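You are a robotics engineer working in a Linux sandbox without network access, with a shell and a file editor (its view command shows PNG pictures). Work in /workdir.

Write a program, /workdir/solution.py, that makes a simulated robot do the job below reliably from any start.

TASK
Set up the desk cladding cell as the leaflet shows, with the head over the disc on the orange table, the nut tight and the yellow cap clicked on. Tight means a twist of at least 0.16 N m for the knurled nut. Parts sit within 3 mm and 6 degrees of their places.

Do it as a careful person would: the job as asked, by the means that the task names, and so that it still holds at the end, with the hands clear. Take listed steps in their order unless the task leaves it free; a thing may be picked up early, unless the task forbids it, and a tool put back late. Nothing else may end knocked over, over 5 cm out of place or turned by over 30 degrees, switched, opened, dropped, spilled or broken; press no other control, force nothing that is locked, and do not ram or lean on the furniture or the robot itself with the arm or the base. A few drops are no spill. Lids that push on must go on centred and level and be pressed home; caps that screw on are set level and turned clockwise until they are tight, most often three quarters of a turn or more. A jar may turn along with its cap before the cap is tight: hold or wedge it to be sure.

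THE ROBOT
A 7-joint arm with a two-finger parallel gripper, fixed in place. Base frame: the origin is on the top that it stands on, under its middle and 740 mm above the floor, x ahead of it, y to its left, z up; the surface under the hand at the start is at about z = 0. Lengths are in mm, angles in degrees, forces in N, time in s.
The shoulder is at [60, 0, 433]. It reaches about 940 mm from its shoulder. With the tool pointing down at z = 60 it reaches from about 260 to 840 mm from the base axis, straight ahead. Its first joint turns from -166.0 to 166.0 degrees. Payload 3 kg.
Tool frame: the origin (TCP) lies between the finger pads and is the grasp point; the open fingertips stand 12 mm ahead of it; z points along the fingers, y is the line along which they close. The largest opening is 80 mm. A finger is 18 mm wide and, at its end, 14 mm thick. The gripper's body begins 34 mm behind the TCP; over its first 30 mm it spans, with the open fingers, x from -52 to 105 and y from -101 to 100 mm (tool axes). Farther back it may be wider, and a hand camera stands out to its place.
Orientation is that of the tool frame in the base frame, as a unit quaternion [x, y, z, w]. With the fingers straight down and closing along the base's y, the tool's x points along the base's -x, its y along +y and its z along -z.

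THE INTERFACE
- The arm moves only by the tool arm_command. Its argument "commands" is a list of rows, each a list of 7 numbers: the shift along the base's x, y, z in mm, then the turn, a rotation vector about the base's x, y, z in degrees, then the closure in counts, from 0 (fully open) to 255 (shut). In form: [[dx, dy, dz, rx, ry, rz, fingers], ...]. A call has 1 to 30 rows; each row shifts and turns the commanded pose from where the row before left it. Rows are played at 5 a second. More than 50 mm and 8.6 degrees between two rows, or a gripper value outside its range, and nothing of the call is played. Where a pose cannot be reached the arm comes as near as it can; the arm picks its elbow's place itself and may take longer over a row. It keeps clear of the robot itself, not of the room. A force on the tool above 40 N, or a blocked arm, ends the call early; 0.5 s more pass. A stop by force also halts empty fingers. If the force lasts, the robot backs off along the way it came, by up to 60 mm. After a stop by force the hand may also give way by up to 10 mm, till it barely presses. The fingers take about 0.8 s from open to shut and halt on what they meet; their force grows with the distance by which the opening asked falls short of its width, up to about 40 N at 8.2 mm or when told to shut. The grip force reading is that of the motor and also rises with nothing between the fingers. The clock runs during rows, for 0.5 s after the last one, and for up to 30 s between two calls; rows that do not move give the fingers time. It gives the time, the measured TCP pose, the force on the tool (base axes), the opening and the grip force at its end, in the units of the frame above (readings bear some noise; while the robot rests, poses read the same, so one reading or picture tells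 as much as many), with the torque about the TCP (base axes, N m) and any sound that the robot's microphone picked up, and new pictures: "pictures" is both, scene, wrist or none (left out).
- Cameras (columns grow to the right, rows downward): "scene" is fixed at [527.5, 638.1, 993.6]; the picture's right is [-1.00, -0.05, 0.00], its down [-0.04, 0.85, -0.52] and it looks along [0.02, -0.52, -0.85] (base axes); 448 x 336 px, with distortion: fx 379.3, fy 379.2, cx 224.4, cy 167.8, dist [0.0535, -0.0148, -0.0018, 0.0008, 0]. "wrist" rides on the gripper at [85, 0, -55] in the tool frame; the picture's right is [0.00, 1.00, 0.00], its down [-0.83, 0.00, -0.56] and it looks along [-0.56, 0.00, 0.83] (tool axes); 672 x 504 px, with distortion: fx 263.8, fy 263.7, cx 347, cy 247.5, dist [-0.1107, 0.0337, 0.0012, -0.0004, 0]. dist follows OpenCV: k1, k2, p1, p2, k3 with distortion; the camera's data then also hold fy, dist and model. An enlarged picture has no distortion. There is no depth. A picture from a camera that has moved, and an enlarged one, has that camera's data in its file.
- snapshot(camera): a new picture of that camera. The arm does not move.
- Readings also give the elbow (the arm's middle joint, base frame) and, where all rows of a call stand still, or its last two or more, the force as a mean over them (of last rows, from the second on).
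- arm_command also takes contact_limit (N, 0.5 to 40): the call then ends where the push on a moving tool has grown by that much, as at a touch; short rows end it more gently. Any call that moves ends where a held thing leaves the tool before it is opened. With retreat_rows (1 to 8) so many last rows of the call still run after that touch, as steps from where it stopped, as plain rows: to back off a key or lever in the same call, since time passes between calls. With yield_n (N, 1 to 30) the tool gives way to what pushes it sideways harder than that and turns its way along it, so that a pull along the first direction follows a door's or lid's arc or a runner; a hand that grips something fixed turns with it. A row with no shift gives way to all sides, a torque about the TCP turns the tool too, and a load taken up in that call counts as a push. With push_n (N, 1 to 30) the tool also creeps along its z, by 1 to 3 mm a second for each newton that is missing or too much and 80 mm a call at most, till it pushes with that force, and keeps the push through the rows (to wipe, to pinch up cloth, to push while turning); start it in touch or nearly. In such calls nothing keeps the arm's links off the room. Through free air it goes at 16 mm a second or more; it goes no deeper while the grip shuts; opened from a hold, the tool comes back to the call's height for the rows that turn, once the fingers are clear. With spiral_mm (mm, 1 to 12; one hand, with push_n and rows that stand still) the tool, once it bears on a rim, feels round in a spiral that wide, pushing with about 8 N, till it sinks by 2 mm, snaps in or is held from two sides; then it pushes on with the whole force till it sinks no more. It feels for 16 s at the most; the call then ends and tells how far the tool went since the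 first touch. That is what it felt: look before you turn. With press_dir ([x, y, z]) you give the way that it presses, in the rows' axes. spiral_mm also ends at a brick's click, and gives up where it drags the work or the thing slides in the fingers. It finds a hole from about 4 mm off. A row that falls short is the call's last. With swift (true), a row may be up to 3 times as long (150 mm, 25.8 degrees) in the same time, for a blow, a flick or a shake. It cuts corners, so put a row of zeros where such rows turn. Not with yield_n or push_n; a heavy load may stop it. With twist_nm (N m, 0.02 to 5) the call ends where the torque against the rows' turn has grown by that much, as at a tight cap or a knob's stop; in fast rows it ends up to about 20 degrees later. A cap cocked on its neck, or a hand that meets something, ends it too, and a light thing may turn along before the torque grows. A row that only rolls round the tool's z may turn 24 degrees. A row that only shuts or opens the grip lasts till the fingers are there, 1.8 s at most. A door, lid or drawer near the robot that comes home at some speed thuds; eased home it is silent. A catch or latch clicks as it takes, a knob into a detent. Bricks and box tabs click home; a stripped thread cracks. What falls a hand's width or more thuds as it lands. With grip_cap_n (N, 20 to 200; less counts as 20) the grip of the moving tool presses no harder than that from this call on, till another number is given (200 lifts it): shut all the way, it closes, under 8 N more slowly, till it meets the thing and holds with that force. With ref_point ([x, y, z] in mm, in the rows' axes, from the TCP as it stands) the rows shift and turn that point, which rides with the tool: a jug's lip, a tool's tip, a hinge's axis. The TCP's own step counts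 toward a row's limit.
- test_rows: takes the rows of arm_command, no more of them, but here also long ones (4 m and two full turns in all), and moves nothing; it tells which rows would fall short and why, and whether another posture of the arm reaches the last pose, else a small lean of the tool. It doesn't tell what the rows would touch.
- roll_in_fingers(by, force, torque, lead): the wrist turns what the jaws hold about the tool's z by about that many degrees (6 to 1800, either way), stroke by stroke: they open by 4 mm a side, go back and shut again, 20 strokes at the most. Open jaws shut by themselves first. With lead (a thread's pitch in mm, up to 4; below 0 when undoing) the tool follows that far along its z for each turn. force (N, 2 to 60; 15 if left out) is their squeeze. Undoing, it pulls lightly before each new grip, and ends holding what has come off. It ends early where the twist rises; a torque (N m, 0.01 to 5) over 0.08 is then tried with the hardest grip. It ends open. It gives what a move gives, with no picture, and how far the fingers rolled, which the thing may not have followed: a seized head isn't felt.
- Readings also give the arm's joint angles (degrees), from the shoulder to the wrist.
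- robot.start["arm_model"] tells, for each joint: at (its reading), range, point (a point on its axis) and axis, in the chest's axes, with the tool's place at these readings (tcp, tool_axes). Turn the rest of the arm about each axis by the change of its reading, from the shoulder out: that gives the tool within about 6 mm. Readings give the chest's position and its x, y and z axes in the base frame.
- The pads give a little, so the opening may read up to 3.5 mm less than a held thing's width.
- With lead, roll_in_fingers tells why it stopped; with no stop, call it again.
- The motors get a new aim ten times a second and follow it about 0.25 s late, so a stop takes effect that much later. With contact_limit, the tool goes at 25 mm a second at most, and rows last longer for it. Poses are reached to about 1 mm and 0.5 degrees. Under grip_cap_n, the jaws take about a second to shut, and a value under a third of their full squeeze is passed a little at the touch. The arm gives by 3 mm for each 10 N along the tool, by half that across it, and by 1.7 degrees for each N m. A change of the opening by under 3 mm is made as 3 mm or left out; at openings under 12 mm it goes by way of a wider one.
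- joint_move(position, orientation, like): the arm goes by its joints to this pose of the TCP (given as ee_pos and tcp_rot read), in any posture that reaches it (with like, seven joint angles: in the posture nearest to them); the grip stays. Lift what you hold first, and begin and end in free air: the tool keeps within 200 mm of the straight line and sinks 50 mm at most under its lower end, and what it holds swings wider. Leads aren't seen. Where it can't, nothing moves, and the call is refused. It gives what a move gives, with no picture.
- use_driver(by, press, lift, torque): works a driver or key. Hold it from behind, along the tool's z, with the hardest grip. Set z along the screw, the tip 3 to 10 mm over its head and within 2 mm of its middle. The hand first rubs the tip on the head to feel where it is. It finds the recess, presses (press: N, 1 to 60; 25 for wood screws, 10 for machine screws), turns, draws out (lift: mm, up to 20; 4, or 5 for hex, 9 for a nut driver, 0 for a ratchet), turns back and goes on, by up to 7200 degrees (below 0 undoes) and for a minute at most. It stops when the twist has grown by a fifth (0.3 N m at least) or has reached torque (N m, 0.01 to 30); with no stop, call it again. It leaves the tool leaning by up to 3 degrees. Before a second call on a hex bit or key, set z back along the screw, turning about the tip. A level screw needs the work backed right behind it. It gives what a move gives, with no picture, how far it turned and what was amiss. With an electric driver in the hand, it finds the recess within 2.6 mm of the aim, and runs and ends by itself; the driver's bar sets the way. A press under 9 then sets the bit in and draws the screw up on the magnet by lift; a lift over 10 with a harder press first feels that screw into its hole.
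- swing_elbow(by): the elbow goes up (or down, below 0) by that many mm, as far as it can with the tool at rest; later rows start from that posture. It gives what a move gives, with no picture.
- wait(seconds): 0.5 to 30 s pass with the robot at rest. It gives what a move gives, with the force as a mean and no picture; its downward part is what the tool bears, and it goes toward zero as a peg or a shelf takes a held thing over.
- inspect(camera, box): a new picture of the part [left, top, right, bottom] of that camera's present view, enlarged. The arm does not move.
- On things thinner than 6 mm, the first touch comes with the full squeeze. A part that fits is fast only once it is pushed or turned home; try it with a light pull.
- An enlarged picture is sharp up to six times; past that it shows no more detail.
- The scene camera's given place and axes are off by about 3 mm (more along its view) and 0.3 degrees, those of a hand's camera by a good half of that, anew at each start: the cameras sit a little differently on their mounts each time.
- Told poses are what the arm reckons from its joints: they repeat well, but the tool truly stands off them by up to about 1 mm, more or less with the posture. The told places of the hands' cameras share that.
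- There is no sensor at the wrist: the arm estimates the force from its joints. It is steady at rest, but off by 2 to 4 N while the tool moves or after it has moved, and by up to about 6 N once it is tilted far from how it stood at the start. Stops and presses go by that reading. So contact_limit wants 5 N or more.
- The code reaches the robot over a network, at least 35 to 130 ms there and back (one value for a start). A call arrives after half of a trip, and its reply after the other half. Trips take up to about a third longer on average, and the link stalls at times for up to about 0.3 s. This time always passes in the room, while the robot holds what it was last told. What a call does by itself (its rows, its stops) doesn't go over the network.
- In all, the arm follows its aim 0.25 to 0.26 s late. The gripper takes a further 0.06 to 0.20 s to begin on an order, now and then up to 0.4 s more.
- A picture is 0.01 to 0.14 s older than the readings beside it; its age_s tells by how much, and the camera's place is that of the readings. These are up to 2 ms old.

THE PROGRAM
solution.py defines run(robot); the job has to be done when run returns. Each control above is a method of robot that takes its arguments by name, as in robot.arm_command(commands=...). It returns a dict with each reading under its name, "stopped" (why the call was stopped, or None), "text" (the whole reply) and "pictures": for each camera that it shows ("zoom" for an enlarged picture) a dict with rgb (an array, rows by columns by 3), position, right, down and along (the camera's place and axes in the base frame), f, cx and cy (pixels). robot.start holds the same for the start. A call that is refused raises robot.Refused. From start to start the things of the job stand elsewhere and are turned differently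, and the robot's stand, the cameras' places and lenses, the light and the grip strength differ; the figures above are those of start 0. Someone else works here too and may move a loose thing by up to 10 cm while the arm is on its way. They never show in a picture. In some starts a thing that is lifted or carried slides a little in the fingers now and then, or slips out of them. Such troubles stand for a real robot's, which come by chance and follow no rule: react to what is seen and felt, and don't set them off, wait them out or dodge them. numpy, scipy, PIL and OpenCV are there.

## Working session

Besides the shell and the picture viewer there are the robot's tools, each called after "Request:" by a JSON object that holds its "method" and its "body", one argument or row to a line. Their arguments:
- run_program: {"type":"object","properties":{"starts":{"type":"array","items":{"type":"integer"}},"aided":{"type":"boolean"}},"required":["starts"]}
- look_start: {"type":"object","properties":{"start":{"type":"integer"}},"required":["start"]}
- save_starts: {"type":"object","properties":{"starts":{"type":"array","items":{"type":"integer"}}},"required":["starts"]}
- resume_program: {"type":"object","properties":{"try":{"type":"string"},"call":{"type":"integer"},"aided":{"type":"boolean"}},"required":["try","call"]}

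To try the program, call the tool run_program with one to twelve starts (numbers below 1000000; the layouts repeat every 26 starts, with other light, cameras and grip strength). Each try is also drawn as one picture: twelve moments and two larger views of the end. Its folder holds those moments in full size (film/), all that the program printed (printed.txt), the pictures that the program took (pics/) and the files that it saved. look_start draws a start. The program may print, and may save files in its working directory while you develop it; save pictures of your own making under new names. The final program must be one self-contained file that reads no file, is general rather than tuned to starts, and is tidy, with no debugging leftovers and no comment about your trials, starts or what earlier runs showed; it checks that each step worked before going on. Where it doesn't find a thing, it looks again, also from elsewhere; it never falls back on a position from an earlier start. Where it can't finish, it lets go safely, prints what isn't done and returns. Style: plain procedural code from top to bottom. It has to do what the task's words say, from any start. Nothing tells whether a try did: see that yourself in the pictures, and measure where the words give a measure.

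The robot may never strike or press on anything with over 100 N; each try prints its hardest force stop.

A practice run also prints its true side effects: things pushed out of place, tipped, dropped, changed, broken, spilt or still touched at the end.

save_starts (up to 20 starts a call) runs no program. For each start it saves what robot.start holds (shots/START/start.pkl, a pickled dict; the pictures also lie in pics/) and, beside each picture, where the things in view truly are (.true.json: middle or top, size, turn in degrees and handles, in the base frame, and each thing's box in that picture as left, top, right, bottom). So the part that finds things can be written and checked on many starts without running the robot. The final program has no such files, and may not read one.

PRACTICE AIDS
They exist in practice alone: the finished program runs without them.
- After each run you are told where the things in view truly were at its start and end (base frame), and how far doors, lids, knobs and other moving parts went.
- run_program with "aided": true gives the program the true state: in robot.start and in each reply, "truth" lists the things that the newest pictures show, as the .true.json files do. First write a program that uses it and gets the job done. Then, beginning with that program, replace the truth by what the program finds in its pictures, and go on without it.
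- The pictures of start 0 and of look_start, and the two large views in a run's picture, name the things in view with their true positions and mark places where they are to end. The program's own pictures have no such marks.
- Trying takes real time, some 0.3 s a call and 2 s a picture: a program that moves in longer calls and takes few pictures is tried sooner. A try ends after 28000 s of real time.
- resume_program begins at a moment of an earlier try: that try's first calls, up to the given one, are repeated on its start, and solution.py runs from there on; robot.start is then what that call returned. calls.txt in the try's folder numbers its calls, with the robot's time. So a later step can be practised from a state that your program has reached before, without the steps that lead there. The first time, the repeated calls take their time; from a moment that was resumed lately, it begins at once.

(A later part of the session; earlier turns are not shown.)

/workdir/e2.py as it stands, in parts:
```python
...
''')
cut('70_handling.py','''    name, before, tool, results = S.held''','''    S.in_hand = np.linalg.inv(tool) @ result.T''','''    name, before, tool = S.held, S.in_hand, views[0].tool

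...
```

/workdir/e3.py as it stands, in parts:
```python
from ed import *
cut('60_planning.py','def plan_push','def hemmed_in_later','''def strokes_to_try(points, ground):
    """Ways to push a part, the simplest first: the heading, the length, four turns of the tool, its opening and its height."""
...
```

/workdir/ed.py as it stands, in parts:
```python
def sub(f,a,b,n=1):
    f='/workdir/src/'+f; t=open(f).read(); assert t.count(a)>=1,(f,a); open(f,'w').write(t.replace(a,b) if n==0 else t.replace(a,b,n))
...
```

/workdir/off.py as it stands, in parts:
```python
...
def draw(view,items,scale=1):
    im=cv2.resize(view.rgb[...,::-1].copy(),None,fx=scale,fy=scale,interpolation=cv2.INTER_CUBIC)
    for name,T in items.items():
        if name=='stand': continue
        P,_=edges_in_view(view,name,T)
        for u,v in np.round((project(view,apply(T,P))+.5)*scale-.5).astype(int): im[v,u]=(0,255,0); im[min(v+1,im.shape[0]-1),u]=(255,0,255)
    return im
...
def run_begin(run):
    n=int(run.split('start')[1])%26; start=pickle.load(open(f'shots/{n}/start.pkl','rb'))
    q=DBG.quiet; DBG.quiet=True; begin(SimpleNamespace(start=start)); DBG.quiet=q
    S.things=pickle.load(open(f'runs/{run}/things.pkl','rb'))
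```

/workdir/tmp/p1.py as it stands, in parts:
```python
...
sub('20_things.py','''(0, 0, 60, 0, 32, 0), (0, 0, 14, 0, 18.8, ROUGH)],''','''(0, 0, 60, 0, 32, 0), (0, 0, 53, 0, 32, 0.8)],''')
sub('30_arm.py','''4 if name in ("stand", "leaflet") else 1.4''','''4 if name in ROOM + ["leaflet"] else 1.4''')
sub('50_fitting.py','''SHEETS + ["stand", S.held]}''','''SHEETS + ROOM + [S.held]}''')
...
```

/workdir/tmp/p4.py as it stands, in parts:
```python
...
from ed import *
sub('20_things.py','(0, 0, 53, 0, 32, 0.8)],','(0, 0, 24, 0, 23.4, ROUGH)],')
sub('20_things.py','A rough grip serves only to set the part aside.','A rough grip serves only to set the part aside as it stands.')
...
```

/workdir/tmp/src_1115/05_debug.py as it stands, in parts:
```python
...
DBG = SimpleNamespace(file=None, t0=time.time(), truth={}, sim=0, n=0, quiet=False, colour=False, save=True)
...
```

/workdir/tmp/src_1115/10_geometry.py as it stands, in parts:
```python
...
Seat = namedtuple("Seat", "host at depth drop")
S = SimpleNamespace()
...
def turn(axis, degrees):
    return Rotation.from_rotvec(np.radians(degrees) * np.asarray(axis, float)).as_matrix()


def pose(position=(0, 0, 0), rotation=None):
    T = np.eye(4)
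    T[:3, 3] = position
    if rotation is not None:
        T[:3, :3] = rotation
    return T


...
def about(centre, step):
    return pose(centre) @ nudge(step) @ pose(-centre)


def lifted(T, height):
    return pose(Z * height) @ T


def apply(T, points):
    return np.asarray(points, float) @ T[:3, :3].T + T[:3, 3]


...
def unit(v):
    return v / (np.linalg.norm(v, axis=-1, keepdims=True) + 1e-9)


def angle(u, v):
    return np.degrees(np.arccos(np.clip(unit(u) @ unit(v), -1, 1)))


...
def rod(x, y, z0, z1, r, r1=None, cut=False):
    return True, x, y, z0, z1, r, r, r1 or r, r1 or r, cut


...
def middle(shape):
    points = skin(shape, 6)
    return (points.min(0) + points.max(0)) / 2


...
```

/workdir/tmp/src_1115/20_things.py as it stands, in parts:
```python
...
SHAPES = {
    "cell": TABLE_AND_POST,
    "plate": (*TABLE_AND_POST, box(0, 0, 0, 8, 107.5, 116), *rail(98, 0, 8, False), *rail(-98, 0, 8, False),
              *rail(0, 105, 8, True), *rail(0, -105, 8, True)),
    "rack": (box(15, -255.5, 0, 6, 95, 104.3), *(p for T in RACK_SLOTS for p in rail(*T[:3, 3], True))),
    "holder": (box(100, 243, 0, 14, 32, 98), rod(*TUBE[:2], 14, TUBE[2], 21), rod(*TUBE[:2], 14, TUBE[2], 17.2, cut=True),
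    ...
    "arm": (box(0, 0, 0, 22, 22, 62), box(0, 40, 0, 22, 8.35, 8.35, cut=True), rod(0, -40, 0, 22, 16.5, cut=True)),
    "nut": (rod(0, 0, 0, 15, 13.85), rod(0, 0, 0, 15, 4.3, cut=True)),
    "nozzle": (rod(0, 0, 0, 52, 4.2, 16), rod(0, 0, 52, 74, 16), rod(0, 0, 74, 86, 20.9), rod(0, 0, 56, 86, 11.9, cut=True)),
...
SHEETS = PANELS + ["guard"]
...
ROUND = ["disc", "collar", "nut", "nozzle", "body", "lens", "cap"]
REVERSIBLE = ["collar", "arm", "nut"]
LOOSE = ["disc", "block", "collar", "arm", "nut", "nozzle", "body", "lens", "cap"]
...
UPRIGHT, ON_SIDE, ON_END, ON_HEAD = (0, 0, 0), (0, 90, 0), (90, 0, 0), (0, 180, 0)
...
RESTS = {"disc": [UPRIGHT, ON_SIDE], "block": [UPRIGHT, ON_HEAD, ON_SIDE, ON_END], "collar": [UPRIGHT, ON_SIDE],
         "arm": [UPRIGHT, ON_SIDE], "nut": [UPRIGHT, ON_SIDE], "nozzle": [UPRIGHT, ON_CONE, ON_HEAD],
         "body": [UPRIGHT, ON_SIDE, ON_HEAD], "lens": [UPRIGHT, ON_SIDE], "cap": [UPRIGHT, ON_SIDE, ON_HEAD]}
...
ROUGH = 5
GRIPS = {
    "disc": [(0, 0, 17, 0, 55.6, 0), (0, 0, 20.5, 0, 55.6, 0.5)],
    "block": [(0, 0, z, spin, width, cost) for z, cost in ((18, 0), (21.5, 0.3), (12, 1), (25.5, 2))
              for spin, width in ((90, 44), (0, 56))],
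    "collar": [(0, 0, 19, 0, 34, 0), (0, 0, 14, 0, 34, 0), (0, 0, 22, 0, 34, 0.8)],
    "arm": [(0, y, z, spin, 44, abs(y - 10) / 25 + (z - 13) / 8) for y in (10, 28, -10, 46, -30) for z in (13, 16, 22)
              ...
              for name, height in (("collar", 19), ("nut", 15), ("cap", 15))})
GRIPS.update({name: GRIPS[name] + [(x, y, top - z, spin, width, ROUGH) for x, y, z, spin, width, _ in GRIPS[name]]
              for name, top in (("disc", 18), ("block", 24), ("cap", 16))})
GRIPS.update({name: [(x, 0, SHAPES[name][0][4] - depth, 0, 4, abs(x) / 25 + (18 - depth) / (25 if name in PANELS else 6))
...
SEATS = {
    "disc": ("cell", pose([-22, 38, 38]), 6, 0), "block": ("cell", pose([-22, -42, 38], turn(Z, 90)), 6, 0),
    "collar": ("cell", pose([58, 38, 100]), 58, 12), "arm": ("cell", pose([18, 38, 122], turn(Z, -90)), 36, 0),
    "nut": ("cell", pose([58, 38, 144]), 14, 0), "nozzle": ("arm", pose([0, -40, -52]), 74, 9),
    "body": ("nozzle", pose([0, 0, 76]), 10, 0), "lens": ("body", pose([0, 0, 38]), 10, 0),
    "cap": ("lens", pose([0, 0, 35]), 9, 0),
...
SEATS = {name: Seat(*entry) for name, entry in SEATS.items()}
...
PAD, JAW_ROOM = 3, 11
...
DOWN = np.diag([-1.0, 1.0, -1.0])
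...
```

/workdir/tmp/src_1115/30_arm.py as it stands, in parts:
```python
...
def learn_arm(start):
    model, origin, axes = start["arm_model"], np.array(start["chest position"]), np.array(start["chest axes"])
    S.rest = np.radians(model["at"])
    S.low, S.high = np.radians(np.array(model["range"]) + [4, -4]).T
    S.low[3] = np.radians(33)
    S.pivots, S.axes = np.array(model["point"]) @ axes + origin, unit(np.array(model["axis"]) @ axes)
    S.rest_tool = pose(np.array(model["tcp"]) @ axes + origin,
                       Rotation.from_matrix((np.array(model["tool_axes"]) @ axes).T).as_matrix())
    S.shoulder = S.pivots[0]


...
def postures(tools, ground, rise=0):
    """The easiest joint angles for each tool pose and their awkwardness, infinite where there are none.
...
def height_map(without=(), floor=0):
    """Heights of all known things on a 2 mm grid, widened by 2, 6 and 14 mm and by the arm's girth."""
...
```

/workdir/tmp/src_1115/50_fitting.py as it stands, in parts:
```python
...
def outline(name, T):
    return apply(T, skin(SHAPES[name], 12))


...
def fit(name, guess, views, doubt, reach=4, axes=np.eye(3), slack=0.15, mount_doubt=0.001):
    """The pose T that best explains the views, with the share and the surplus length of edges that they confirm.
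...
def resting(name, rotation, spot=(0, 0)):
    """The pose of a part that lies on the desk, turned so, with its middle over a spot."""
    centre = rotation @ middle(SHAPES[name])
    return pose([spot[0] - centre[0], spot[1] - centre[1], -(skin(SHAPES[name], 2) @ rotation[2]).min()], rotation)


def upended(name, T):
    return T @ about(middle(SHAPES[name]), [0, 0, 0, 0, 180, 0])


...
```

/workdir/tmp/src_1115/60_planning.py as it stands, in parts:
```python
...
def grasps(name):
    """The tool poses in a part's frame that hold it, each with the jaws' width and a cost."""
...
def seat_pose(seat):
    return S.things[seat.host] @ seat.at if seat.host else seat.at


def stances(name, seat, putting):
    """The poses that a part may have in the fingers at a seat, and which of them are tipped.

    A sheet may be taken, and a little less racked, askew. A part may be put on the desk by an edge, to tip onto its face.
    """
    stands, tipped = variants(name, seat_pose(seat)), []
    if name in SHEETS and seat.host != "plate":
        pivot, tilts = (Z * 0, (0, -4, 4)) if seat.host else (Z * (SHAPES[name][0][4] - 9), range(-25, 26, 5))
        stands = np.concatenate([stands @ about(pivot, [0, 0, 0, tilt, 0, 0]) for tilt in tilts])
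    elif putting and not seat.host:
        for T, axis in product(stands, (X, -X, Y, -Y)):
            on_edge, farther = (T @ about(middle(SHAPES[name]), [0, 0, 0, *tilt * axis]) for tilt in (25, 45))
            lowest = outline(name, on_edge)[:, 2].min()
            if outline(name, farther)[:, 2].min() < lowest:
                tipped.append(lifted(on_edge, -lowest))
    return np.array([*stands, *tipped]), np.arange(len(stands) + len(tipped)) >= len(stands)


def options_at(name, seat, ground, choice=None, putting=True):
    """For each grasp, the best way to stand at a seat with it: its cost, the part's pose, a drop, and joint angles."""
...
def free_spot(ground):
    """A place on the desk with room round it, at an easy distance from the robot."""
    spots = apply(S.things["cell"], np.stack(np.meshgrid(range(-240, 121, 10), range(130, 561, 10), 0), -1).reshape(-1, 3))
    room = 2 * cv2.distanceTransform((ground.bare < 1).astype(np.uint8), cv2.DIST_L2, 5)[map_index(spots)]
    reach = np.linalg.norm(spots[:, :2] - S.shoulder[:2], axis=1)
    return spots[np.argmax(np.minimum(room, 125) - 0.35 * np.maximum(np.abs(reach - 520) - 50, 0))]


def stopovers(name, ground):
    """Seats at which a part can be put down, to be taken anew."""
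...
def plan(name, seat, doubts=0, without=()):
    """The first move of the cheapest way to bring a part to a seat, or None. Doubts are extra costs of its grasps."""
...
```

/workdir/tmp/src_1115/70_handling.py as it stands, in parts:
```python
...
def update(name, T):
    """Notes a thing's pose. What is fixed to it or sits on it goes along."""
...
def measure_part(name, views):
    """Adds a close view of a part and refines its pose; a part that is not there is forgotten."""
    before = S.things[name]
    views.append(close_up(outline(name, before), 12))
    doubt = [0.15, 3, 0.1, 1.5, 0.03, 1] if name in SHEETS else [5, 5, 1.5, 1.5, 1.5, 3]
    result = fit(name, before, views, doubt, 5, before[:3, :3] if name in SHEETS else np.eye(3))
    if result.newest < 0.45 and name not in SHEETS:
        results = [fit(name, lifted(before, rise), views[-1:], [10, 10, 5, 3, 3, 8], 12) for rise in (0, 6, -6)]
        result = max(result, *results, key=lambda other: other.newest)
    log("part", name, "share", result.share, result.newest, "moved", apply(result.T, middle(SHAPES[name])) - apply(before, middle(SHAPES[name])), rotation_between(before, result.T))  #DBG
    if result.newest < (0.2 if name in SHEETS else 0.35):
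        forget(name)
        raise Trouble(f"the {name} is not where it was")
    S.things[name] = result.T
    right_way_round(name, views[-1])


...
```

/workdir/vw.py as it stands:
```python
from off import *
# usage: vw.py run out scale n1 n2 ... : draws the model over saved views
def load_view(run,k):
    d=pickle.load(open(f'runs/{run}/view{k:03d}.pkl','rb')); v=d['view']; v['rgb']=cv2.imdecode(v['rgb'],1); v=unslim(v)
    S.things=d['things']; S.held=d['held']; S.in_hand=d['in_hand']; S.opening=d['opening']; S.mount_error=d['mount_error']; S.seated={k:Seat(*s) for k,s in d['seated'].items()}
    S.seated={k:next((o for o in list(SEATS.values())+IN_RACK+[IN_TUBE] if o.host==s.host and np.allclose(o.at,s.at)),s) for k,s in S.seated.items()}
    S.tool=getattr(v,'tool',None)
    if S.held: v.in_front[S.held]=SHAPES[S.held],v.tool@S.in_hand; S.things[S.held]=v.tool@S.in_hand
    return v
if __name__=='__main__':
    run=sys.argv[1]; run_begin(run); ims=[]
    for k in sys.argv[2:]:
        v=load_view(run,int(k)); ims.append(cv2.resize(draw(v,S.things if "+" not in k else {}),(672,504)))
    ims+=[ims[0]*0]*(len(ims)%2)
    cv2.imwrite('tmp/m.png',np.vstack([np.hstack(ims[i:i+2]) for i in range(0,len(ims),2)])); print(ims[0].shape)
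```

View /workdir/tmp/m.png

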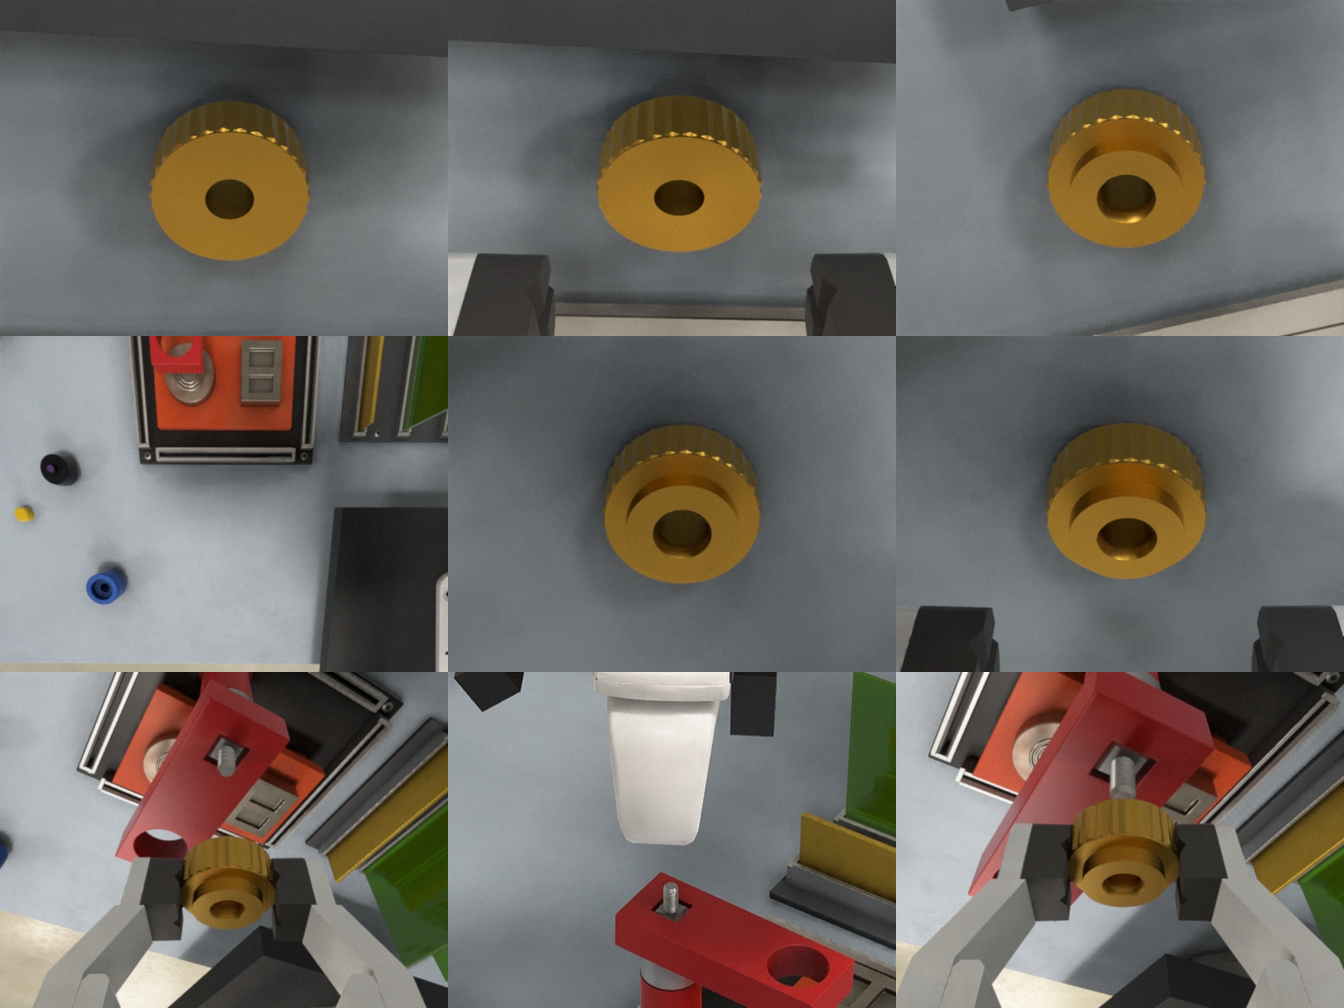

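```bash
cd /workdir && cat > t49.py <<'E'
from vw import *
from scipy.optimize import minimize
run='029_start30'; run_begin(run); DBG.quiet=True
sets=[]
for ks,inv,c in (((51,52),0,(471,549,8)),((59,60),1,(480,503,8)),((67,68),1,(471,405,8))):
    vs=[load_view(run,k) for k in ks]; sets.append((vs,inv,c))
S.things={}
def shape(p): 
    H,h,r,R,rc,rh=p
    return (rod(0,0,0,h,r),rod(0,0,h,H,R),rod(0,0,0,H,rh,cut=True),rod(0,0,0,3,rc,cut=True))
def cost(p,show=False):
    SHAPES['nut']=shape(p); tot=0; ims=[]
    for vs,inv,c in sets:
        T=pose([c[0],c[1],p[0]*inv],turn(Y,180*inv))
        for reach in 3,1.5: 
            r=fit('nut',T,vs,[3,3,1,.3,.3,1],reach,slack=.1); T=r.T
        tot-=r.share
        if show:
            print(r.share,r.surplus,apply(T,middle(SHAPES['nut'])),angle(T[:3,2],Z)); ims+=[cv2.resize(draw(v,{'nut':T}),(448,336)) for v in vs]
    if show: cv2.imwrite('tmp/m.png',np.vstack([np.hstack(ims[i:i+3]) for i in (0,3)]))
    return tot
p=[16,5,9.5,13.85,5,4.3]
for it in range(2):
  for i,span in enumerate((np.arange(14.5,17,.5),np.arange(3,7,.5),np.arange(8.5,11,.25),np.arange(13.5,14.3,.15),np.arange(4.4,5.6,.2),np.arange(3.8,4.6,.15))):
    cs=[cost(p[:i]+[x]+p[i+1:]) for x in span]; p[i]=float(span[np.argmin(cs)]); print(i,np.round(cs,2),p[i])
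print(p); cost(p,True)
E
python3 t49.py; grep -h -A12 '"knurled nut"' shots/4/pics/000_scene.true.json | tr -d ' \n' | cut -c1-300
```

```text
0 [-1.96 -1.98 -1.97 -1.94 -1.89] 15.0
1 [-1.9  -1.99 -2.07 -2.07 -1.98 -1.85 -1.78 -1.68] 4.0
2 [-2.   -2.   -1.99 -2.02 -2.07 -2.22 -2.29 -2.2  -2.09 -2.04] 10.0
3 [-2.09 -2.25 -2.3  -2.27 -2.17 -2.06] 13.8
4 [-2.21 -2.19 -2.23 -2.3  -2.29 -2.21] 5.000000000000001
5 [-2.22 -2.24 -2.26 -2.3  -2.28 -2.21] 4.25
0 [-2.22 -2.3  -2.24 -2.15 -2.12] 15.0
1 [-1.92 -2.18 -2.3  -2.18 -2.   -1.88 -1.73 -1.64] 4.0
2 [-2.01 -2.01 -2.   -2.03 -2.09 -2.24 -2.3  -2.19 -2.08 -2.04] 10.0
3 [-2.09 -2.26 -2.3  -2.27 -2.16 -2.05] 13.8
4 [-2.2  -2.18 -2.23 -2.3  -2.29 -2.21] 5.000000000000001
5 [-2.22 -2.24 -2.26 -2.3  -2.28 -2.21] 4.25
[15.0, 4.0, 10.0, 13.8, 5.000000000000001, 4.25]
0.8294001163004898 139.23984268227977 [471.27 549.77   7.83] 0.009693656658024088
0.7195056384122862 178.14322699052127 [479.27 503.78   8.1 ] 179.9655280096921
0.7470470443197357 193.67467289646765 [471.1  405.54   7.8 ] 179.89633554246535
{"time_s":0.0,"things":[{"name":"workpiecedisc","centre":[305.0,498.0,9.0],"size":[56.0,56.0,18.0],"yaw":34.0,"tilt":0,"foot_top_z":[0.0,18.0],"box":[210,191,231,212]},{"name":"smalldieblock","centre":[477.0,367.0,12.0],"size":[44.0,56.0,24.0],"yaw":119.0,"tilt":0,"foot_top_z":[0.0,24.0],"box":[190,
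```

View /workdir/tmp/m.png

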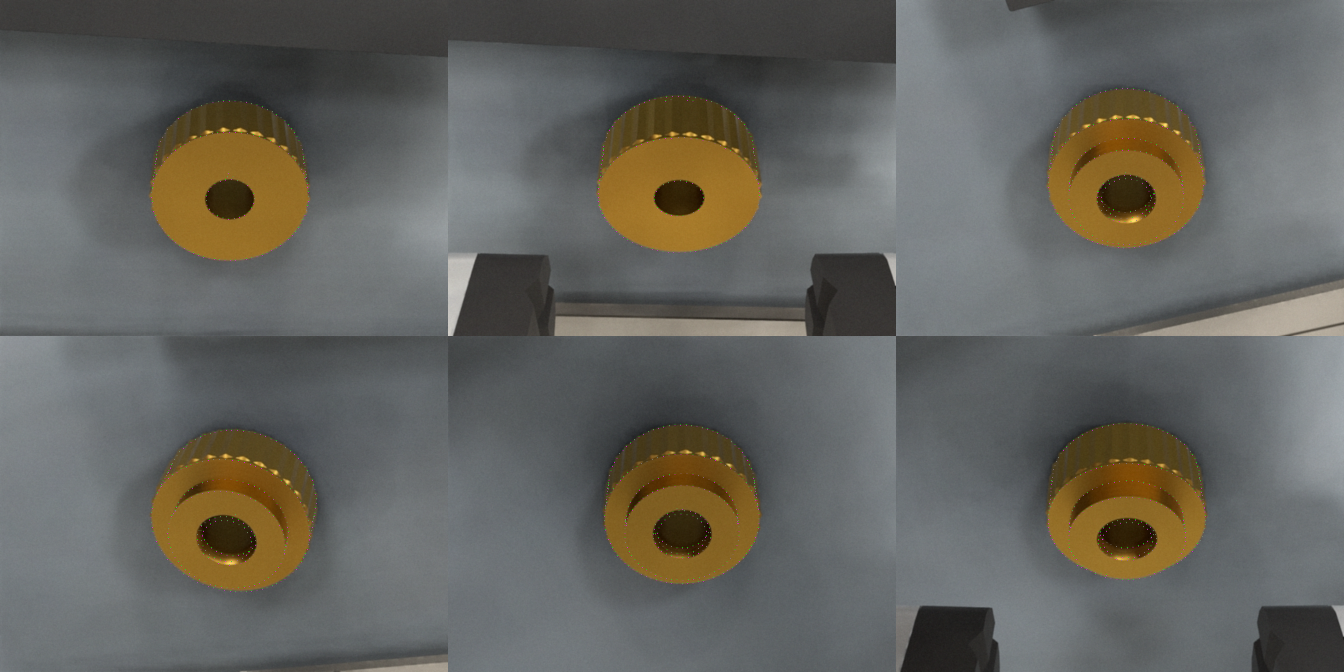

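```bash
cd /workdir && cat > tmp/e1.py <<'E'
from ed import *
sub('20_things.py','''    "nut": (rod(0, 0, 0, 15, 13.85), rod(0, 0, 0, 15, 4.3, cut=True)),''','''    "nut": (rod(0, 0, 0, 4, 10), rod(0, 0, 4, 15, 13.8), rod(0, 0, 0, 15, 4.25, cut=True), rod(0, 0, 0, 3, 5, cut=True)),''')
sub('20_things.py','REVERSIBLE = ["collar", "arm", "nut"]','REVERSIBLE = ["collar", "arm"]')
sub('20_things.py','"nut": [UPRIGHT, ON_SIDE],','"nut": [UPRIGHT, ON_SIDE, ON_HEAD],')
sub('20_things.py','(("disc", 18), ("block", 24), ("cap", 16))','(("disc", 18), ("block", 24), ("nut", 15), ("cap", 16))')
sub('70_handling.py','''    if result.newest < 0.45 and name not in SHEETS:
''','''    if name == "nut":
        result = max(result, fit(name, upended(name, before), views, doubt, 5), key=lambda other: other.share)
    if result.newest < 0.45 and name not in SHEETS:
''')
E
PYTHONPATH=. python3 tmp/e1.py && python3 build.py && cat t38.py t47.py && python3 t38.py 029_start30 2>&1 | grep -i nut | cut -c1-220
```

```text
from vw import *
rng=np.random.default_rng(1); DBG.quiet=True
for run in sys.argv[1:]:
  for name in LOOSE:
    out=[]
    for rest in set(RESTS[name]+[ON_HEAD]*(name in MARKS)+[ON_END]*(name=='arm'))-{UPRIGHT}:
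        run_begin(run); S.seated={}
        for other in LOOSE[:LOOSE.index(name)]: S.things[other]=seat_pose(SEATS[other]); S.seated[other]=SEATS[other]
        spot=free_spot(height_map([name])); S.things[name]=resting(name,turn(Z,rng.uniform(0,360))@turn(rest,1),spot); n=0; t=time.time()
        for n in range(1,6):
            m=plan(name,SEATS[name])
            if not m: n='NONE@%d'%n; break
            if m.target.seat is SEATS[name]: break
            S.things[name]=alike(name,seat_pose(m.target.seat),seat_pose(m.target.seat)@m.target.stance); S.seated.pop(name,None)
            if m.target.seat.host: S.seated[name]=m.target.seat
        out.append((rest,n,round(time.time()-t)))
    print(run,name,out,flush=True)
from vw import *
run_begin('029_start34'); v=load_view('029_start34',int(sys.argv[1]))
name='disc'; S.things[name]=resting(name,np.eye(3),(724,544)); S.held=None
ground=height_map([name]); o=options_at(name,Seat(None,S.things[name],20,0),ground,None,False); print(o.cost[np.isfinite(o.cost)])
for lean in range(0,70,10):
  for sp in 0,180:
    R=turn(Z,np.degrees(np.arctan2(544,664)))@turn(Y,-lean)@turn(Z,sp)@DOWN; T=pose([724,544,17],R)@pose(-PAD*Z)
    j,c=postures(T[None],ground,70); print(lean,sp,c,np.degrees(j).round(),arm_room(ground,j),np.linalg.norm(forward(j)[0][0,:3,3]-T[:3,3]).round())
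029_start30 nut [((0, 90, 0), 2, 6), ((0, 180, 0), 'NONE@1', 5)]
```

```bash
cd /workdir && cat > t50.py <<'E'
from vw import *
run='029_start30'; name=sys.argv[1]; run_begin(run); S.seated={}; DBG.quiet=True
for other in LOOSE[:LOOSE.index(name)]: S.things[other]=seat_pose(SEATS[other]); S.seated[other]=SEATS[other]
ground=height_map([name]); spot=free_spot(ground); S.things[name]=resting(name,turn(ON_HEAD,1),spot)
H,W,C=grasps(name); print(len(H))
def show(tag,o,c):
    ks=np.flatnonzero(np.isfinite(c)); d={}
    for k in ks: d.setdefault(tuple(apply(H[k],PAD*Z).round(1)),[]).append(round(np.degrees(np.arctan2(-H[k][0,2],-H[k][2,2]))))
    print(tag,{tuple(map(float,k)):(min(v),max(v),len(v)) for k,v in d.items()})
o=options_at(name,Seat(None,S.things[name],20,0),ground,None,False); show('src',o,o.cost)
for st in stopovers(name,ground)[:6]:
    o=options_at(name,st,ground); show('put',o,o.cost); show('leave',o,o.to_leave)
E
python3 t50.py nut | cut -c1-700
```

```text
360
src {(0.0, 0.0, 3.5): (180, 180, 1), (0.0, 0.0, 0.0): (-170, 180, 7), (-5.5, 0.0, 0.0): (-170, 180, 7), (5.5, 0.0, 0.0): (-170, 180, 8)}
put {(0.0, 0.0, 11.5): (-50, 70, 13), (0.0, 0.0, 15.0): (-50, 70, 13), (-5.5, 0.0, 15.0): (-50, 70, 13), (5.5, 0.0, 15.0): (-50, 70, 13)}
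leave {(0.0, 0.0, 11.5): (0, 0, 1), (0.0, 0.0, 15.0): (-20, 40, 7), (-5.5, 0.0, 15.0): (-20, 50, 8), (5.5, 0.0, 15.0): (-20, 40, 7)}
put {(0.0, 0.0, 11.5): (-110, 120, 12), (0.0, 0.0, 15.0): (-110, 120, 11), (0.0, 0.0, 7.5): (-110, 120, 24), (-5.5, 0.0, 15.0): (-120, -60, 7), (5.5, 0.0, 15.0): (70, 130, 7), (0.0, 0.0, 3.5): (-110, 120, 12), (0.0, 0.0, 0.0): (-110, 120, 12), (-5.5, 0.0, 0.0): (-120, -50, 8), (5.5, 0.0, 0.0): (70, 130, 7)}
leave {(0.0, 0.0, 11.5): (-110, 120, 12), (0.0, 0.0, 15.0): (-110, 120, 11), (0.0, 0.0, 7.5): (-110, 120, 24), (-5.5, 0.0, 15.0): (-120, -60, 7), (5.5, 0.0, 15.0): (70, 130, 7), (0.0, 0.0, 3.5): (-110, 120, 12), (0.0, 0.0, 0.0): (-110, 120, 12), (-5.5, 0.0, 0.0): (-120, -50, 8), (5.5, 0.0, 0.0): (70, 130, 7)}
put {(0.0, 0.0, 11.5): (-80, -60, 3), (0.0, 0.0, 15.0): (-80, -60, 3), (0.0, 0.0, 7.5): (-80, -60, 6), (-5.5, 0.0, 15.0): (-90, -60, 4), (5.5, 0.0, 15.0): (80, 90, 2), (0.0, 0.0, 3.5): (-80, -60, 3), (0.0, 0.0, 0.0): (-80, -60, 3), (-5.5, 0.0, 0.0): (-100, -50, 6), (5.5, 0.0, 0.0): (80, 100, 3)}
leave {(0.0, 0.0, 11.5): (-80, -60, 3), (0.0, 0.0, 15.0): (-80, -60, 3), (0.0, 0.0, 7.5): (-80, -60, 6), (-5.5, 0.0, 15.0): (-90, -60, 4), (5.5, 0.0, 15.0): (80, 90, 2), (0.0, 0.0, 3.5): (-80, -60, 3), (0.0, 0.0, 0.0): (-80, -60, 3), (-5.5, 0.0, 0.0): (-100, -50, 6), (5.5, 0.0, 0.0): (80, 100, 3)}
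put {(0.0, 0.0, 11.5): (-110, 120, 5), (0.0, 0.0, 15.0): (-110, 120, 5), (0.0, 0.0, 7.5): (-110, 120, 10), (-5.5, 0.0, 15.0): (-120, -90, 4), (5.5, 0.0, 15.0): (90, 120, 4), (0.0, 0.0, 3.5): (-110, 120, 7), (0.0, 0.0, 0.0): (-110, 120, 7), (-5.5, 0.0, 0.0): (-120, -80, 5), (5.5, 0.0, 0.0): (80, 120, 5)}
leave {(0.0, 0.0, 11.5): (-110, 120, 5), (0.0, 0.0, 15.0): (-110, 120, 5), (0.0, 0.0, 7.5): (-110, 120, 10), (-5.5, 0.0, 15.0): (-120, -90, 4), (5.5, 0.0, 15.0): (90, 120, 4), (0.0, 0.0, 3.5): (-110, 120, 7), (0.0, 0.0, 0.0): (-110, 120, 7), (-5.5, 0.0, 0.0): (-120, -80, 5), (5.5, 0.0, 0.0): (80, 120, 5)}
put {(0.0, 0.0, 11.5): (-100, 120, 6), (0.0, 0.0, 15.0): (-100, 120, 8), (0.0, 0.0, 7.5): (-100, 120, 12), (-5.5, 0.0, 15.0): (-110, -70, 5), (5.5, 0.0, 15.0): (80, 120, 5), (0.0, 0.0, 3.5): (-100, 120, 6), (0.0, 0.0, 0.0): (-100, 120, 6), (-5.5, 0.0, 0.0): (-110, -80, 4), (5.5, 0.0, 0.0): (90, 120, 4)}
leave {(0.0, 0.0, 11.5): (-100, 120, 6), (0.0, 0.0, 15.0): (-100, 120, 8), (0.0, 0.0, 7.5): (-100, 120, 12), (-5.5, 0.0, 15.0): (-110, -70, 5), (5.5, 0.0, 15.0): (80, 120, 5), (0.0, 0.0, 3.5): (-100, 120, 6), (0.0, 0.0, 0.0): (-100, 120, 6), (-5.5, 0.0, 0.0): (-110, -80, 4), (5.5, 0.0, 0.0): (90, 120, 4)}
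put {(0.0, 0.0, 11.5): (-110, 120, 12), (0.0, 0.0, 15.0): (-110, 120, 12), (0.0, 0.0, 7.5): (-110, 120, 24), (-5.5, 0.0, 15.0): (-110, -50, 7), (5.5, 0.0, 15.0): (60, 130, 8), (0.0, 0.0, 3.5): (-110, 120, 12), (0.0, 0.0, 0.0): (-110, 110, 11), (-5.5, 0.0, 0.0): (-110, -50, 7), (5.5, 0.0, 0.0): (60, 120, 7)}
leave {(0.0, 0.0, 11.5): (-110, 120, 12), (0.0, 0.0, 15.0): (-110, 120, 12), (0.0, 0.0, 7.5): (-110, 120, 24), (-5.5, 0.0, 15.0): (-110, -50, 7), (5.5, 0.0, 15.0): (60, 130, 8), (0.0, 0.0, 3.5): (-110, 120, 12), (0.0, 0.0, 0.0): (-110, 110, 11), (-5.5, 0.0, 0.0): (-110, -50, 7), (5.5, 0.0, 0.0): (60, 120, 7)}
```

```bash
cd /workdir && cat > tmp/e1.py <<'E'
from ed import *
sub('60_planning.py','''        for T, axis in product(stands, (X, -X, Y, -Y)):
            on_edge, farther = (T @ about(middle(SHAPES[name]), [0, 0, 0, *tilt * axis]) for tilt in (25, 45))
            lowest = outline(name, on_edge)[:, 2].min()
            if outline(name, farther)[:, 2].min() < lowest:
                tipped.append(lifted(on_edge, -lowest))
''','''        for T, axis in product(stands, (X, -X, Y, -Y)):
            tilted = [T @ about(middle(SHAPES[name]), [0, 0, 0, *tilt * axis]) for tilt in (45, 25, 14)]
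            lowest = [outline(name, on_edge)[:, 2].min() for on_edge in tilted]
            tipped += [lifted(tilted[k], -lowest[k]) for k in (1, 2) if lowest[k - 1] < lowest[k]][:1]
''')
E
PYTHONPATH=. python3 tmp/e1.py && python3 build.py && python3 t38.py 029_start30 029_start34 2>&1 | cut -c1-220
```

```text
029_start30 disc [((0, 90, 0), 1, 4), ((0, 180, 0), 3, 14)]
029_start30 block [((0, 90, 0), 2, 12), ((0, 180, 0), 2, 21), ((90, 0, 0), 1, 11)]
029_start30 collar [((0, 90, 0), 1, 7)]
029_start30 arm [((0, 90, 0), 2, 6), ((90, 0, 0), 1, 6)]
029_start30 nut [((0, 90, 0), 2, 7), ((0, 180, 0), 3, 14)]
029_start30 nozzle [((0, 77.3, 0), 1, 6), ((0, 180, 0), 3, 12)]
029_start30 body [((0, 90, 0), 1, 6), ((0, 180, 0), 2, 10)]
029_start30 lens [((0, 90, 0), 1, 5)]
029_start30 cap [((0, 90, 0), 1, 8), ((0, 180, 0), 2, 19)]
029_start34 disc [((0, 90, 0), 1, 5), ((0, 180, 0), 2, 10)]
029_start34 block [((0, 90, 0), 2, 18), ((0, 180, 0), 2, 30), ((90, 0, 0), 1, 16)]
029_start34 collar [((0, 90, 0), 1, 12)]
029_start34 arm [((0, 90, 0), 2, 9), ((90, 0, 0), 1, 9)]
029_start34 nut [((0, 90, 0), 2, 11), ((0, 180, 0), 3, 20)]
029_start34 nozzle [((0, 77.3, 0), 1, 1), ((0, 180, 0), 2, 13)]
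029_start34 body [((0, 90, 0), 1, 5), ((0, 180, 0), 2, 11)]
029_start34 lens [((0, 90, 0), 1, 8)]
029_start34 cap [((0, 90, 0), 1, 9), ((0, 180, 0), 2, 19)]
```

```bash
cd /workdir && python3 lg.py 029_start34 'disc|TROUBLE' -v | head -30; cat > t47.py <<'E'
from vw import *
run_begin('029_start34'); v=load_view('029_start34',30)
name='disc'; S.things[name]=resting(name,np.eye(3),(724,544)); S.held=None
ground=height_map([name]); print(np.degrees(S.low),np.degrees(S.high),S.shoulder)
for margin in 0,3:
  S.high[1]+=np.radians(margin); S.low[3]-=np.radians(margin)
  for lean in range(0,70,10):
    out=[]
    for sp in 0,180:
      for z in 17,22:
        u=unit(np.array([724,544,0])-S.shoulder*[1,1,0]); best=None
        for r in range(880,700,-3):
            R=turn(Z,np.degrees(np.arctan2(u[1],u[0])))@turn(Y,-lean)@turn(Z,sp)@DOWN; T=pose(S.shoulder*[1,1,0]+u*r+Z*z,R)@pose(-PAD*Z)
            j,c=postures(T[None],height_map(list(S.things)) if 0 else ground,70)
            if np.isfinite(c[0]): best=(r,round(float(c[0]),1),np.degrees(j[0]).round().astype(int).tolist()); break
        out.append(best)
    print(margin,lean,out)
E
python3 t47.py
```

```text
== 029_start34
36 cand disc [655.14 485.58 9.] tilt 0 0.64 101
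36 cand disc [649.9 302.06 9.08] tilt 0 0.25 -197
36 cand disc [677.76 42.09 9.] tilt 0 0.19 -164
36 guess disc [655.14 485.58 9.] 0.64 100.65 TRUE-EST [-0.1 -0.6 0.] tilt 0/0.1
74 plan disc to cell final cost 0.0 0.0 0.0 grip [0. 0. 17.] leans [0 0] askew [0 0] drop 0.0
99 truth workpiece disc [667.0 495.0 9.0] yaw 45.0 tilt 0
99 part disc share 0.25 0.25 moved [18.19 4.4 -9.6] [-3.96 6.33 -0.15]
99 TROUBLE the disc is not where it was
102 truth workpiece disc [724.0 544.0 9.0] yaw 47.0 tilt 0
122 cand disc [724.01 544.48 8.82] tilt 0 0.74 178
122 cand disc [717.19 524.04 8.92] tilt 0 0.34 -60
122 guess disc [724.01 544.48 8.82] 0.74 178.44 TRUE-EST [-0. -0.5 0.2] tilt 0/0.3
122 TROUBLE there is no way to take the disc
174 cand disc [724.23 544.23 8.85] tilt 0 0.75 182
174 guess disc [724.23 544.23 8.85] 0.75 182.11 TRUE-EST [-0.2 -0.2 0.2] tilt 0/0.3
174 TROUBLE there is no way to take the disc
228 cand disc [724.16 544.24 8.88] tilt 0 0.76 190
228 guess disc [724.16 544.24 8.88] 0.76 189.76 TRUE-EST [-0.2 -0.2 0.1] tilt 0/0.3
228 TROUBLE there is no way to take the disc
280 cand disc [724.12 544.4 8.85] tilt 0 0.76 185
280 guess disc [724.12 544.4 8.85] 0.76 185.21 TRUE-EST [-0.1 -0.4 0.2] tilt 0/0.3
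280 TROUBLE there is no way to take the disc
333 cand disc [723.91 544.39 8.86] tilt 0 0.75 181
333 cand disc [717.16 524.01 8.94] tilt 0 0.32 -69
333 guess disc [723.91 544.39 8.86] 0.75 181.31 TRUE-EST [0.1 -0.4 0.1] tilt 0/0.3
333 TROUBLE there is no way to take the disc
387 cand disc [724.41 544.35 8.86] tilt 0 0.75 182
387 cand disc [717.63 524.44 8.93] tilt 0 0.31 -74
387 guess disc [724.41 544.35 8.86] 0.75 182.17 TRUE-EST [-0.4 -0.3 0.1] tilt 0/0.3
[-160.  -95. -160.   33. -160.  -29. -205.] [160.  95. 160. 170. 160. 175. 115.] [ 60.    -0.18 433.  ]
0 0 [(775, 0.6, [39, 87, 0, 36, 0, 57, 0]), (778, 1.1, [39, 88, 0, 33, 0, 59, 0]), (775, 0.6, [39, 87, 0, 36, 0, 57, -180]), (778, 1.1, [39, 88, 0, 33, 0, 59, -180])]
0 10 [(805, 0.9, [39, 89, 0, 35, 0, 46, 0]), (805, 0.4, [39, 87, 0, 38, 0, 45, 0]), (805, 0.9, [39, 89, 0, 35, 0, 46, -180]), (805, 0.4, [39, 87, 0, 37, 0, 45, -180])]
0 20 [(829, 1.5, [39, 92, 0, 33, 0, 35, 0]), (829, 0.8, [39, 90, 0, 36, 0, 34, 0]), (829, 1.5, [39, 92, 0, 33, 0, 35, -180]), (829, 0.8, [39, 90, 0, 36, 0, 34, -180])]
0 30 [(841, 0.8, [39, 92, 0, 38, 0, 20, 0]), (844, 1.0, [39, 92, 0, 37, 0, 21, 0]), (841, 0.8, [39, 92, 0, 38, 0, 20, -180]), (844, 1.0, [39, 92, 0, 37, 0, 21, -180])]
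0 40 [(847, 1.2, [39, 95, 0, 39, 0, 7, 0]), (850, 1.3, [39, 95, 0, 38, 0, 7, 0]), (847, 1.2, [39, 95, 0, 39, 0, 7, -180]), (850, 1.3, [39, 95, 0, 38, 0, 7, -180])]
0 50 [(835, 0.8, [39, 94, 0, 46, 0, -10, 0]), (841, 1.0, [39, 95, 0, 44, 0, -9, 0]), (835, 0.8, [39, 94, 0, 46, 0, -10, -180]), (841, 1.0, [39, 95, 0, 44, 0, -9, -180])]
0 60 [None, None, None, None]
3 0 [(775, 0.2, [39, 87, 0, 36, 0, 57, 0]), (778, 0.6, [39, 88, 0, 33, 0, 59, 0]), (775, 0.3, [39, 87, 0, 36, 0, 57, -180]), (778, 0.6, [39, 88, 0, 33, 0, 59, -180])]
3 10 [(805, 0.4, [39, 89, 0, 35, 0, 46, 0]), (808, 0.8, [39, 90, 0, 32, 0, 48, 0]), (805, 0.4, [39, 89, 0, 35, 0, 46, -180]), (808, 0.8, [39, 90, 0, 32, 0, 48, -180])]
3 20 [(829, 0.8, [39, 92, 0, 33, 0, 35, 0]), (829, 0.3, [39, 90, 0, 36, 0, 34, 0]), (829, 0.8, [39, 92, 0, 33, 0, 35, -180]), (829, 0.3, [39, 90, 0, 36, 0, 34, -180])]
3 30 [(844, 1.2, [39, 95, 0, 32, 0, 23, 0]), (847, 1.6, [39, 96, 0, 30, 0, 24, 0]), (844, 1.2, [39, 95, 0, 32, 0, 23, -180]), (847, 1.6, [39, 96, 0, 30, 0, 24, -180])]
3 40 [(850, 1.6, [39, 98, 0, 33, 0, 9, 0]), (853, 1.8, [39, 98, 0, 32, 0, 10, 0]), (850, 1.6, [39, 98, 0, 33, 0, 10, -180]), (853, 1.8, [39, 98, 0, 32, 0, 10, -180])]
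3 50 [(841, 0.8, [39, 97, 0, 41, 0, -8, 0]), (844, 0.8, [39, 97, 0, 40, 0, -7, 0]), (841, 0.8, [39, 97, 0, 41, 0, -8, -180]), (844, 0.8, [39, 97, 0, 40, 0, -7, -180])]
3 60 [None, None, None, None]
```

```bash
cd /workdir && cat > tmp/e1.py <<'E'
from ed import *
sub('20_things.py','''GRIPS.update({name: GRIPS[name] + [(x, y, top - z''','''GRIPS["disc"] += [(x, 0, 15, 0, 55.6, ROUGH) for x in (-9, 9)]
GRIPS["block"] += [(0, y, 18, 90, 44, ROUGH) for y in (-22, 22)]
GRIPS.update({name: GRIPS[name] + [(x, y, top - z''')
E
PYTHONPATH=. python3 tmp/e1.py && python3 build.py && cat > t47.py <<'E'
from vw import *
run_begin('029_start34'); v=load_view('029_start34',30)
name='disc'; S.things[name]=resting(name,np.eye(3),(724,544)); S.held=None
t=time.time(); print(plan(name,SEATS[name]) is not None, time.time()-t)
E
python3 t47.py; cat res.py; grep -n '' runs/029_start34/calls.txt | sed -n 28,50p | cut -c1-120
```

```text
False 8.957229137420654
# usage: res.py RUN VIEW 'code' : builds solution.py that goes on from the state saved with that view
import sys,pickle,base64,subprocess,re,os,textwrap,numpy as np
run,k,code=sys.argv[1],int(sys.argv[2]),sys.argv[3]
d=pickle.load(open(f'runs/{run}/view{k:03d}.pkl','rb')); d.pop('view')
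st=pickle.load(open(f"shots/{int(run.split('start')[1])%26}/start.pkl",'rb')); st={a:b for a,b in st.items() if a!='truth'}
for p in st['pictures'].values(): p['rgb']=np.asarray(p['rgb']).shape
scene=None
for j in range(k,0,-1):
    v=pickle.load(open(f'runs/{run}/view{j:03d}.pkl','rb'))['view']
    if v.get('slack'): scene=v['T']; break
if os.path.exists(f'tmp/{run}_scene.npy'): scene=np.load(f'tmp/{run}_scene.npy')
def plain(x):
    return {a:plain(b) for a,b in x.items()} if isinstance(x,dict) else [plain(a) for a in x] if isinstance(x,(list,tuple)) else x.tolist() if hasattr(x,'tolist') else x
open('tmp/extra.py','w').write(f'''

def run(robot):
    d, st, scene = {plain(d)!r}, {plain(st)!r}, {plain(scene)!r}
    for p in st["pictures"].values(): p["rgb"] = np.zeros(p["rgb"], np.uint8)
    begin(SimpleNamespace(start=st)); S.robot = robot; note(robot.wait(seconds=0.5)); S.aim = S.tool
    S.closure = closure_for(S.opening); S.cameras["scene"].T = np.array(scene)
    S.things = {{k: np.array(T) for k, T in d["things"].items()}}; S.mount_error = np.array(d["mount_error"])
    S.seated = {{k: next(o for o in list(SEATS.values()) + IN_RACK + [IN_TUBE] if o.host == s[0] and np.allclose(o.at, s[1])) for k, s in d["seated"].items()}}
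    try:
{textwrap.indent(code,' '*8)}
    except Trouble as trouble:
        print("Gave up:", trouble)
    withdraw()
    dbg_final()
''')
subprocess.run(['python3','build.py','tmp/extra.py'])
t=None
for l in open(f'runs/{run}/log.txt'):
    if re.search(rf'\bview {k}$',l.strip()): t=int(re.match(r'\[(\d+)s',l)[1])
print([l.strip() for l in open(f'runs/{run}/calls.txt') if re.match(r'\d+ [\d.]+ s',l) and abs(float(l.split()[1])-t)<1.2])
28:28 35.8 s inspect
29:29 68.4 s joint_move
30:30 68.5 s inspect
31:31 71.9 s joint_move
32:32 72.0 s inspect
33:33 74.4 s joint_move
34:34 74.5 s inspect
35:35 94.9 s arm_command
36:36 97.1 s joint_move
37:37 99.3 s joint_move
38:38 99.5 s inspect
39:39 101.5 s arm_command
40:40 102.7 s arm_command
41:41 104.5 s joint_move
42:42 106.2 s joint_move
43:43 106.4 s inspect
44:44 108.5 s joint_move
45:45 108.6 s inspect
46:46 115.2 s joint_move
47:47 115.3 s inspect
48:48 117.1 s joint_move
49:49 117.3 s inspect
50:50 119.4 s joint_move
```

```bash
cd /workdir && cat > tmp/e1.py <<'E'
from ed import *
sub('20_things.py','for x in (-9, 9)]','for x in (-10, 10)]')
sub('30_arm.py','''    S.low[3] = np.radians(33)
''','''    S.low[3], S.high[1] = np.radians(33), S.high[1] + np.radians(3)
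''')
E
PYTHONPATH=. python3 tmp/e1.py && python3 build.py && python3 t47.py && python3 lg.py 029_start34 'view' 95:125 && python3 res.py 029_start34 28 'S.things["disc"] = resting("disc", np.eye(3), (724, 544.4))
bring("disc", SEATS["disc"])'
```

```text
[0s 9r] plan disc to None stopover cost 14.37 3.65 1.72 grip [10.  0. 15.] leans [40, 40] askew [0, 0] drop 0.0
True 9.011700630187988
== 029_start34
99 view 23
106 view 24
108 view 25
115 view 26
117 view 27
119 view 28
122 view 29
['50 119.4 s joint_move', '51 119.6 s inspect']
```

Request:
{"method": "resume_program", "body": {
  "try": "029_start34",
  "call": 51,
  "aided": true
}}

```text
start 34: the program crashed; ended at 189 s after 46 calls; force stops 0; side effects: none; picture: runs/030_start34/film.png
truly, at the start (base frame, mm): workpiece disc middle [655.0, 485.0, 9.0], turned 45.0 degrees; small die block middle [644.0, 303.0, 12.0], turned 6.0 degrees; height collar middle [422.0, 330.0, 11.0], turned 133.0 degrees; head arm middle [737.0, 245.0, 11.0], turned -42.0 degrees; powder nozzle middle [672.0, 46.0, 43.0], turned -137.0 degrees; head body middle [824.0, 154.0, 24.0], turned 68.0 degrees; lens barrel middle [411.0, 222.0, 22.0], turned -129.0 degrees; green screen panel middle [348.0, -112.0, 69.0], turned -45.0 degrees; green screen panel middle [308.0, -151.0, 69.0], turned -45.0 degrees; green screen panel middle [388.0, -72.0, 69.0], turned -45.0 degrees; gold spatter guard middle [427.0, -32.0, 32.0], turned -45.0 degrees; knurled nut middle [628.0, 9.0, 8.0], turned 49.0 degrees; yellow dust cap middle [483.0, 301.0, 8.0], turned 97.0 degrees
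truly, at the end (base frame, mm): workpiece disc middle [550.0, 350.0, 9.0], turned 142.0 degrees; small die block middle [644.0, 303.0, 12.0], turned 6.0 degrees; height collar middle [422.0, 330.0, 11.0], turned 133.0 degrees; head arm middle [737.0, 245.0, 11.0], turned -42.0 degrees; powder nozzle middle [672.0, 46.0, 43.0], turned -137.0 degrees; head body middle [824.0, 154.0, 24.0], turned 68.0 degrees; lens barrel middle [411.0, 222.0, 22.0], turned -129.0 degrees; green screen panel middle [348.0, -112.0, 69.0], turned -45.0 degrees; green screen panel middle [308.0, -151.0, 69.0], turned -45.0 degrees; green screen panel middle [388.0, -72.0, 69.0], turned -45.0 degrees; knurled nut middle [628.0, 9.0, 8.0], turned 49.0 degrees; yellow dust cap middle [483.0, 301.0, 8.0], turned 97.0 degrees
Traceback (most recent call last):
  File "solution.py", line 1867, in run
    bring("disc", SEATS["disc"])
    ~~~~~^^^^^^^^^^^^^^^^^^^^^^^
  File "solution.py", line 1801, in bring
    look_again(name)
    ~~~~~~~~~~^^^^^^
  File "solution.py", line 1759, in look_again
    find_parts(list(repeat_tour()), apply(S.things["cell"], DESK_MIDDLE), DESK_SPREAD, S.tour)
               ~~~~^^^^^^^^^^^^^^^
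  File "solution.py", line 1680, in repeat_tour
    for view in S.tour:
                ^^^^^^
AttributeError: 'types.SimpleNamespace' object has no attribute 'tour'
```

```bash
cd /workdir && python3 lg.py 030_start34 | cut -c1-190
```

```text
== 030_start34
121 plan disc to None stopover cost 14.41 3.69 1.72 grip [10. 0. 15.] leans [40 40] askew [0 0] drop 0.0
132 part disc share 0.78 0.81 moved [-1.5 -1.58 -1.35] [0.14 -0.14 -0.]
132 mark disc 0.69 True
135 part disc share 0.72 0.68 moved [-0.2 -0.38 -1.2] [0.92 0.16 0.02]
135 mark disc 0.76 True
139 grip disc 55.6 54.8 [1.9 -1.5 2.2]
140 refused 3 [46. 84. -12. 54. 0. 3. -161.] [31. 56. 6. 66. 17. 92. 31.] it found no way there; nothing moved
140 refused 2 [46. 84. -12. 54. 0. 3. -161.] [39. 70. -3. 60. 9. 48. -65.] it found no way there; nothing moved
151 held disc share 0.52 4 moved [0.04 -0.17 -0.34] [-0. -1.02 -0.] first 0.52 0.15 TRUE-EST [-2.5 0.5 2.6] tilt 1/1.1
154 held disc share 0.51 4 moved [-0.1 0.02 0.15] [-0.02 -0.39 -0.02] first 0.51 0.24 TRUE-EST [-2. 0.3 2.4] tilt 1/0.6
159 short [-0.28 -0.08 -1.94] [3.6 0.1 -2.9]
159 short [-0.28 -0.08 -1.94] [3.6 0.1 -2.9]
159 short [-0.28 -0.08 -1.94] [3.6 0.1 -2.9]
163 part disc share 0.78 0.81 moved [0.34 0.14 -2.45] [-0.28 0.99 -0.]
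163 mark disc 0.74 True
163 plan disc to cell final cost 0.02 0.02 0.0 grip [0. 0. 17.] leans [1 0] askew [-1 0] drop 0.0
169 part disc share 0.76 0.78 moved [-3.93 2.96 1.17] [-0.13 0.38 1.49]
169 mark disc 0.62 True
169 TROUBLE the disc lies a little differently
171 plan disc to cell final cost 0.53 0.03 0.0 grip [0. 0. 20.5] leans [1 0] askew [-1 0] drop 0.0
175 part disc share 0.71 0.73 moved [-1.11 -1.41 0.76] [0.46 -0.35 -0.05]
175 mark disc 0.63 True
177 part disc share 0.76 0.78 moved [0.21 -0.28 0.05] [0.03 -0.4 -0.]
177 mark disc 0.72 True
181 grip disc 55.6 55.6 [-0.2 -0.5 1.5]
185 . [555.0 347.0 82.9] stopped: the held thing left the tool
185 posture off [18. 14. 1. -22. -1. 7. -130.]
185 TROUBLE the disc slipped in the fingers
```

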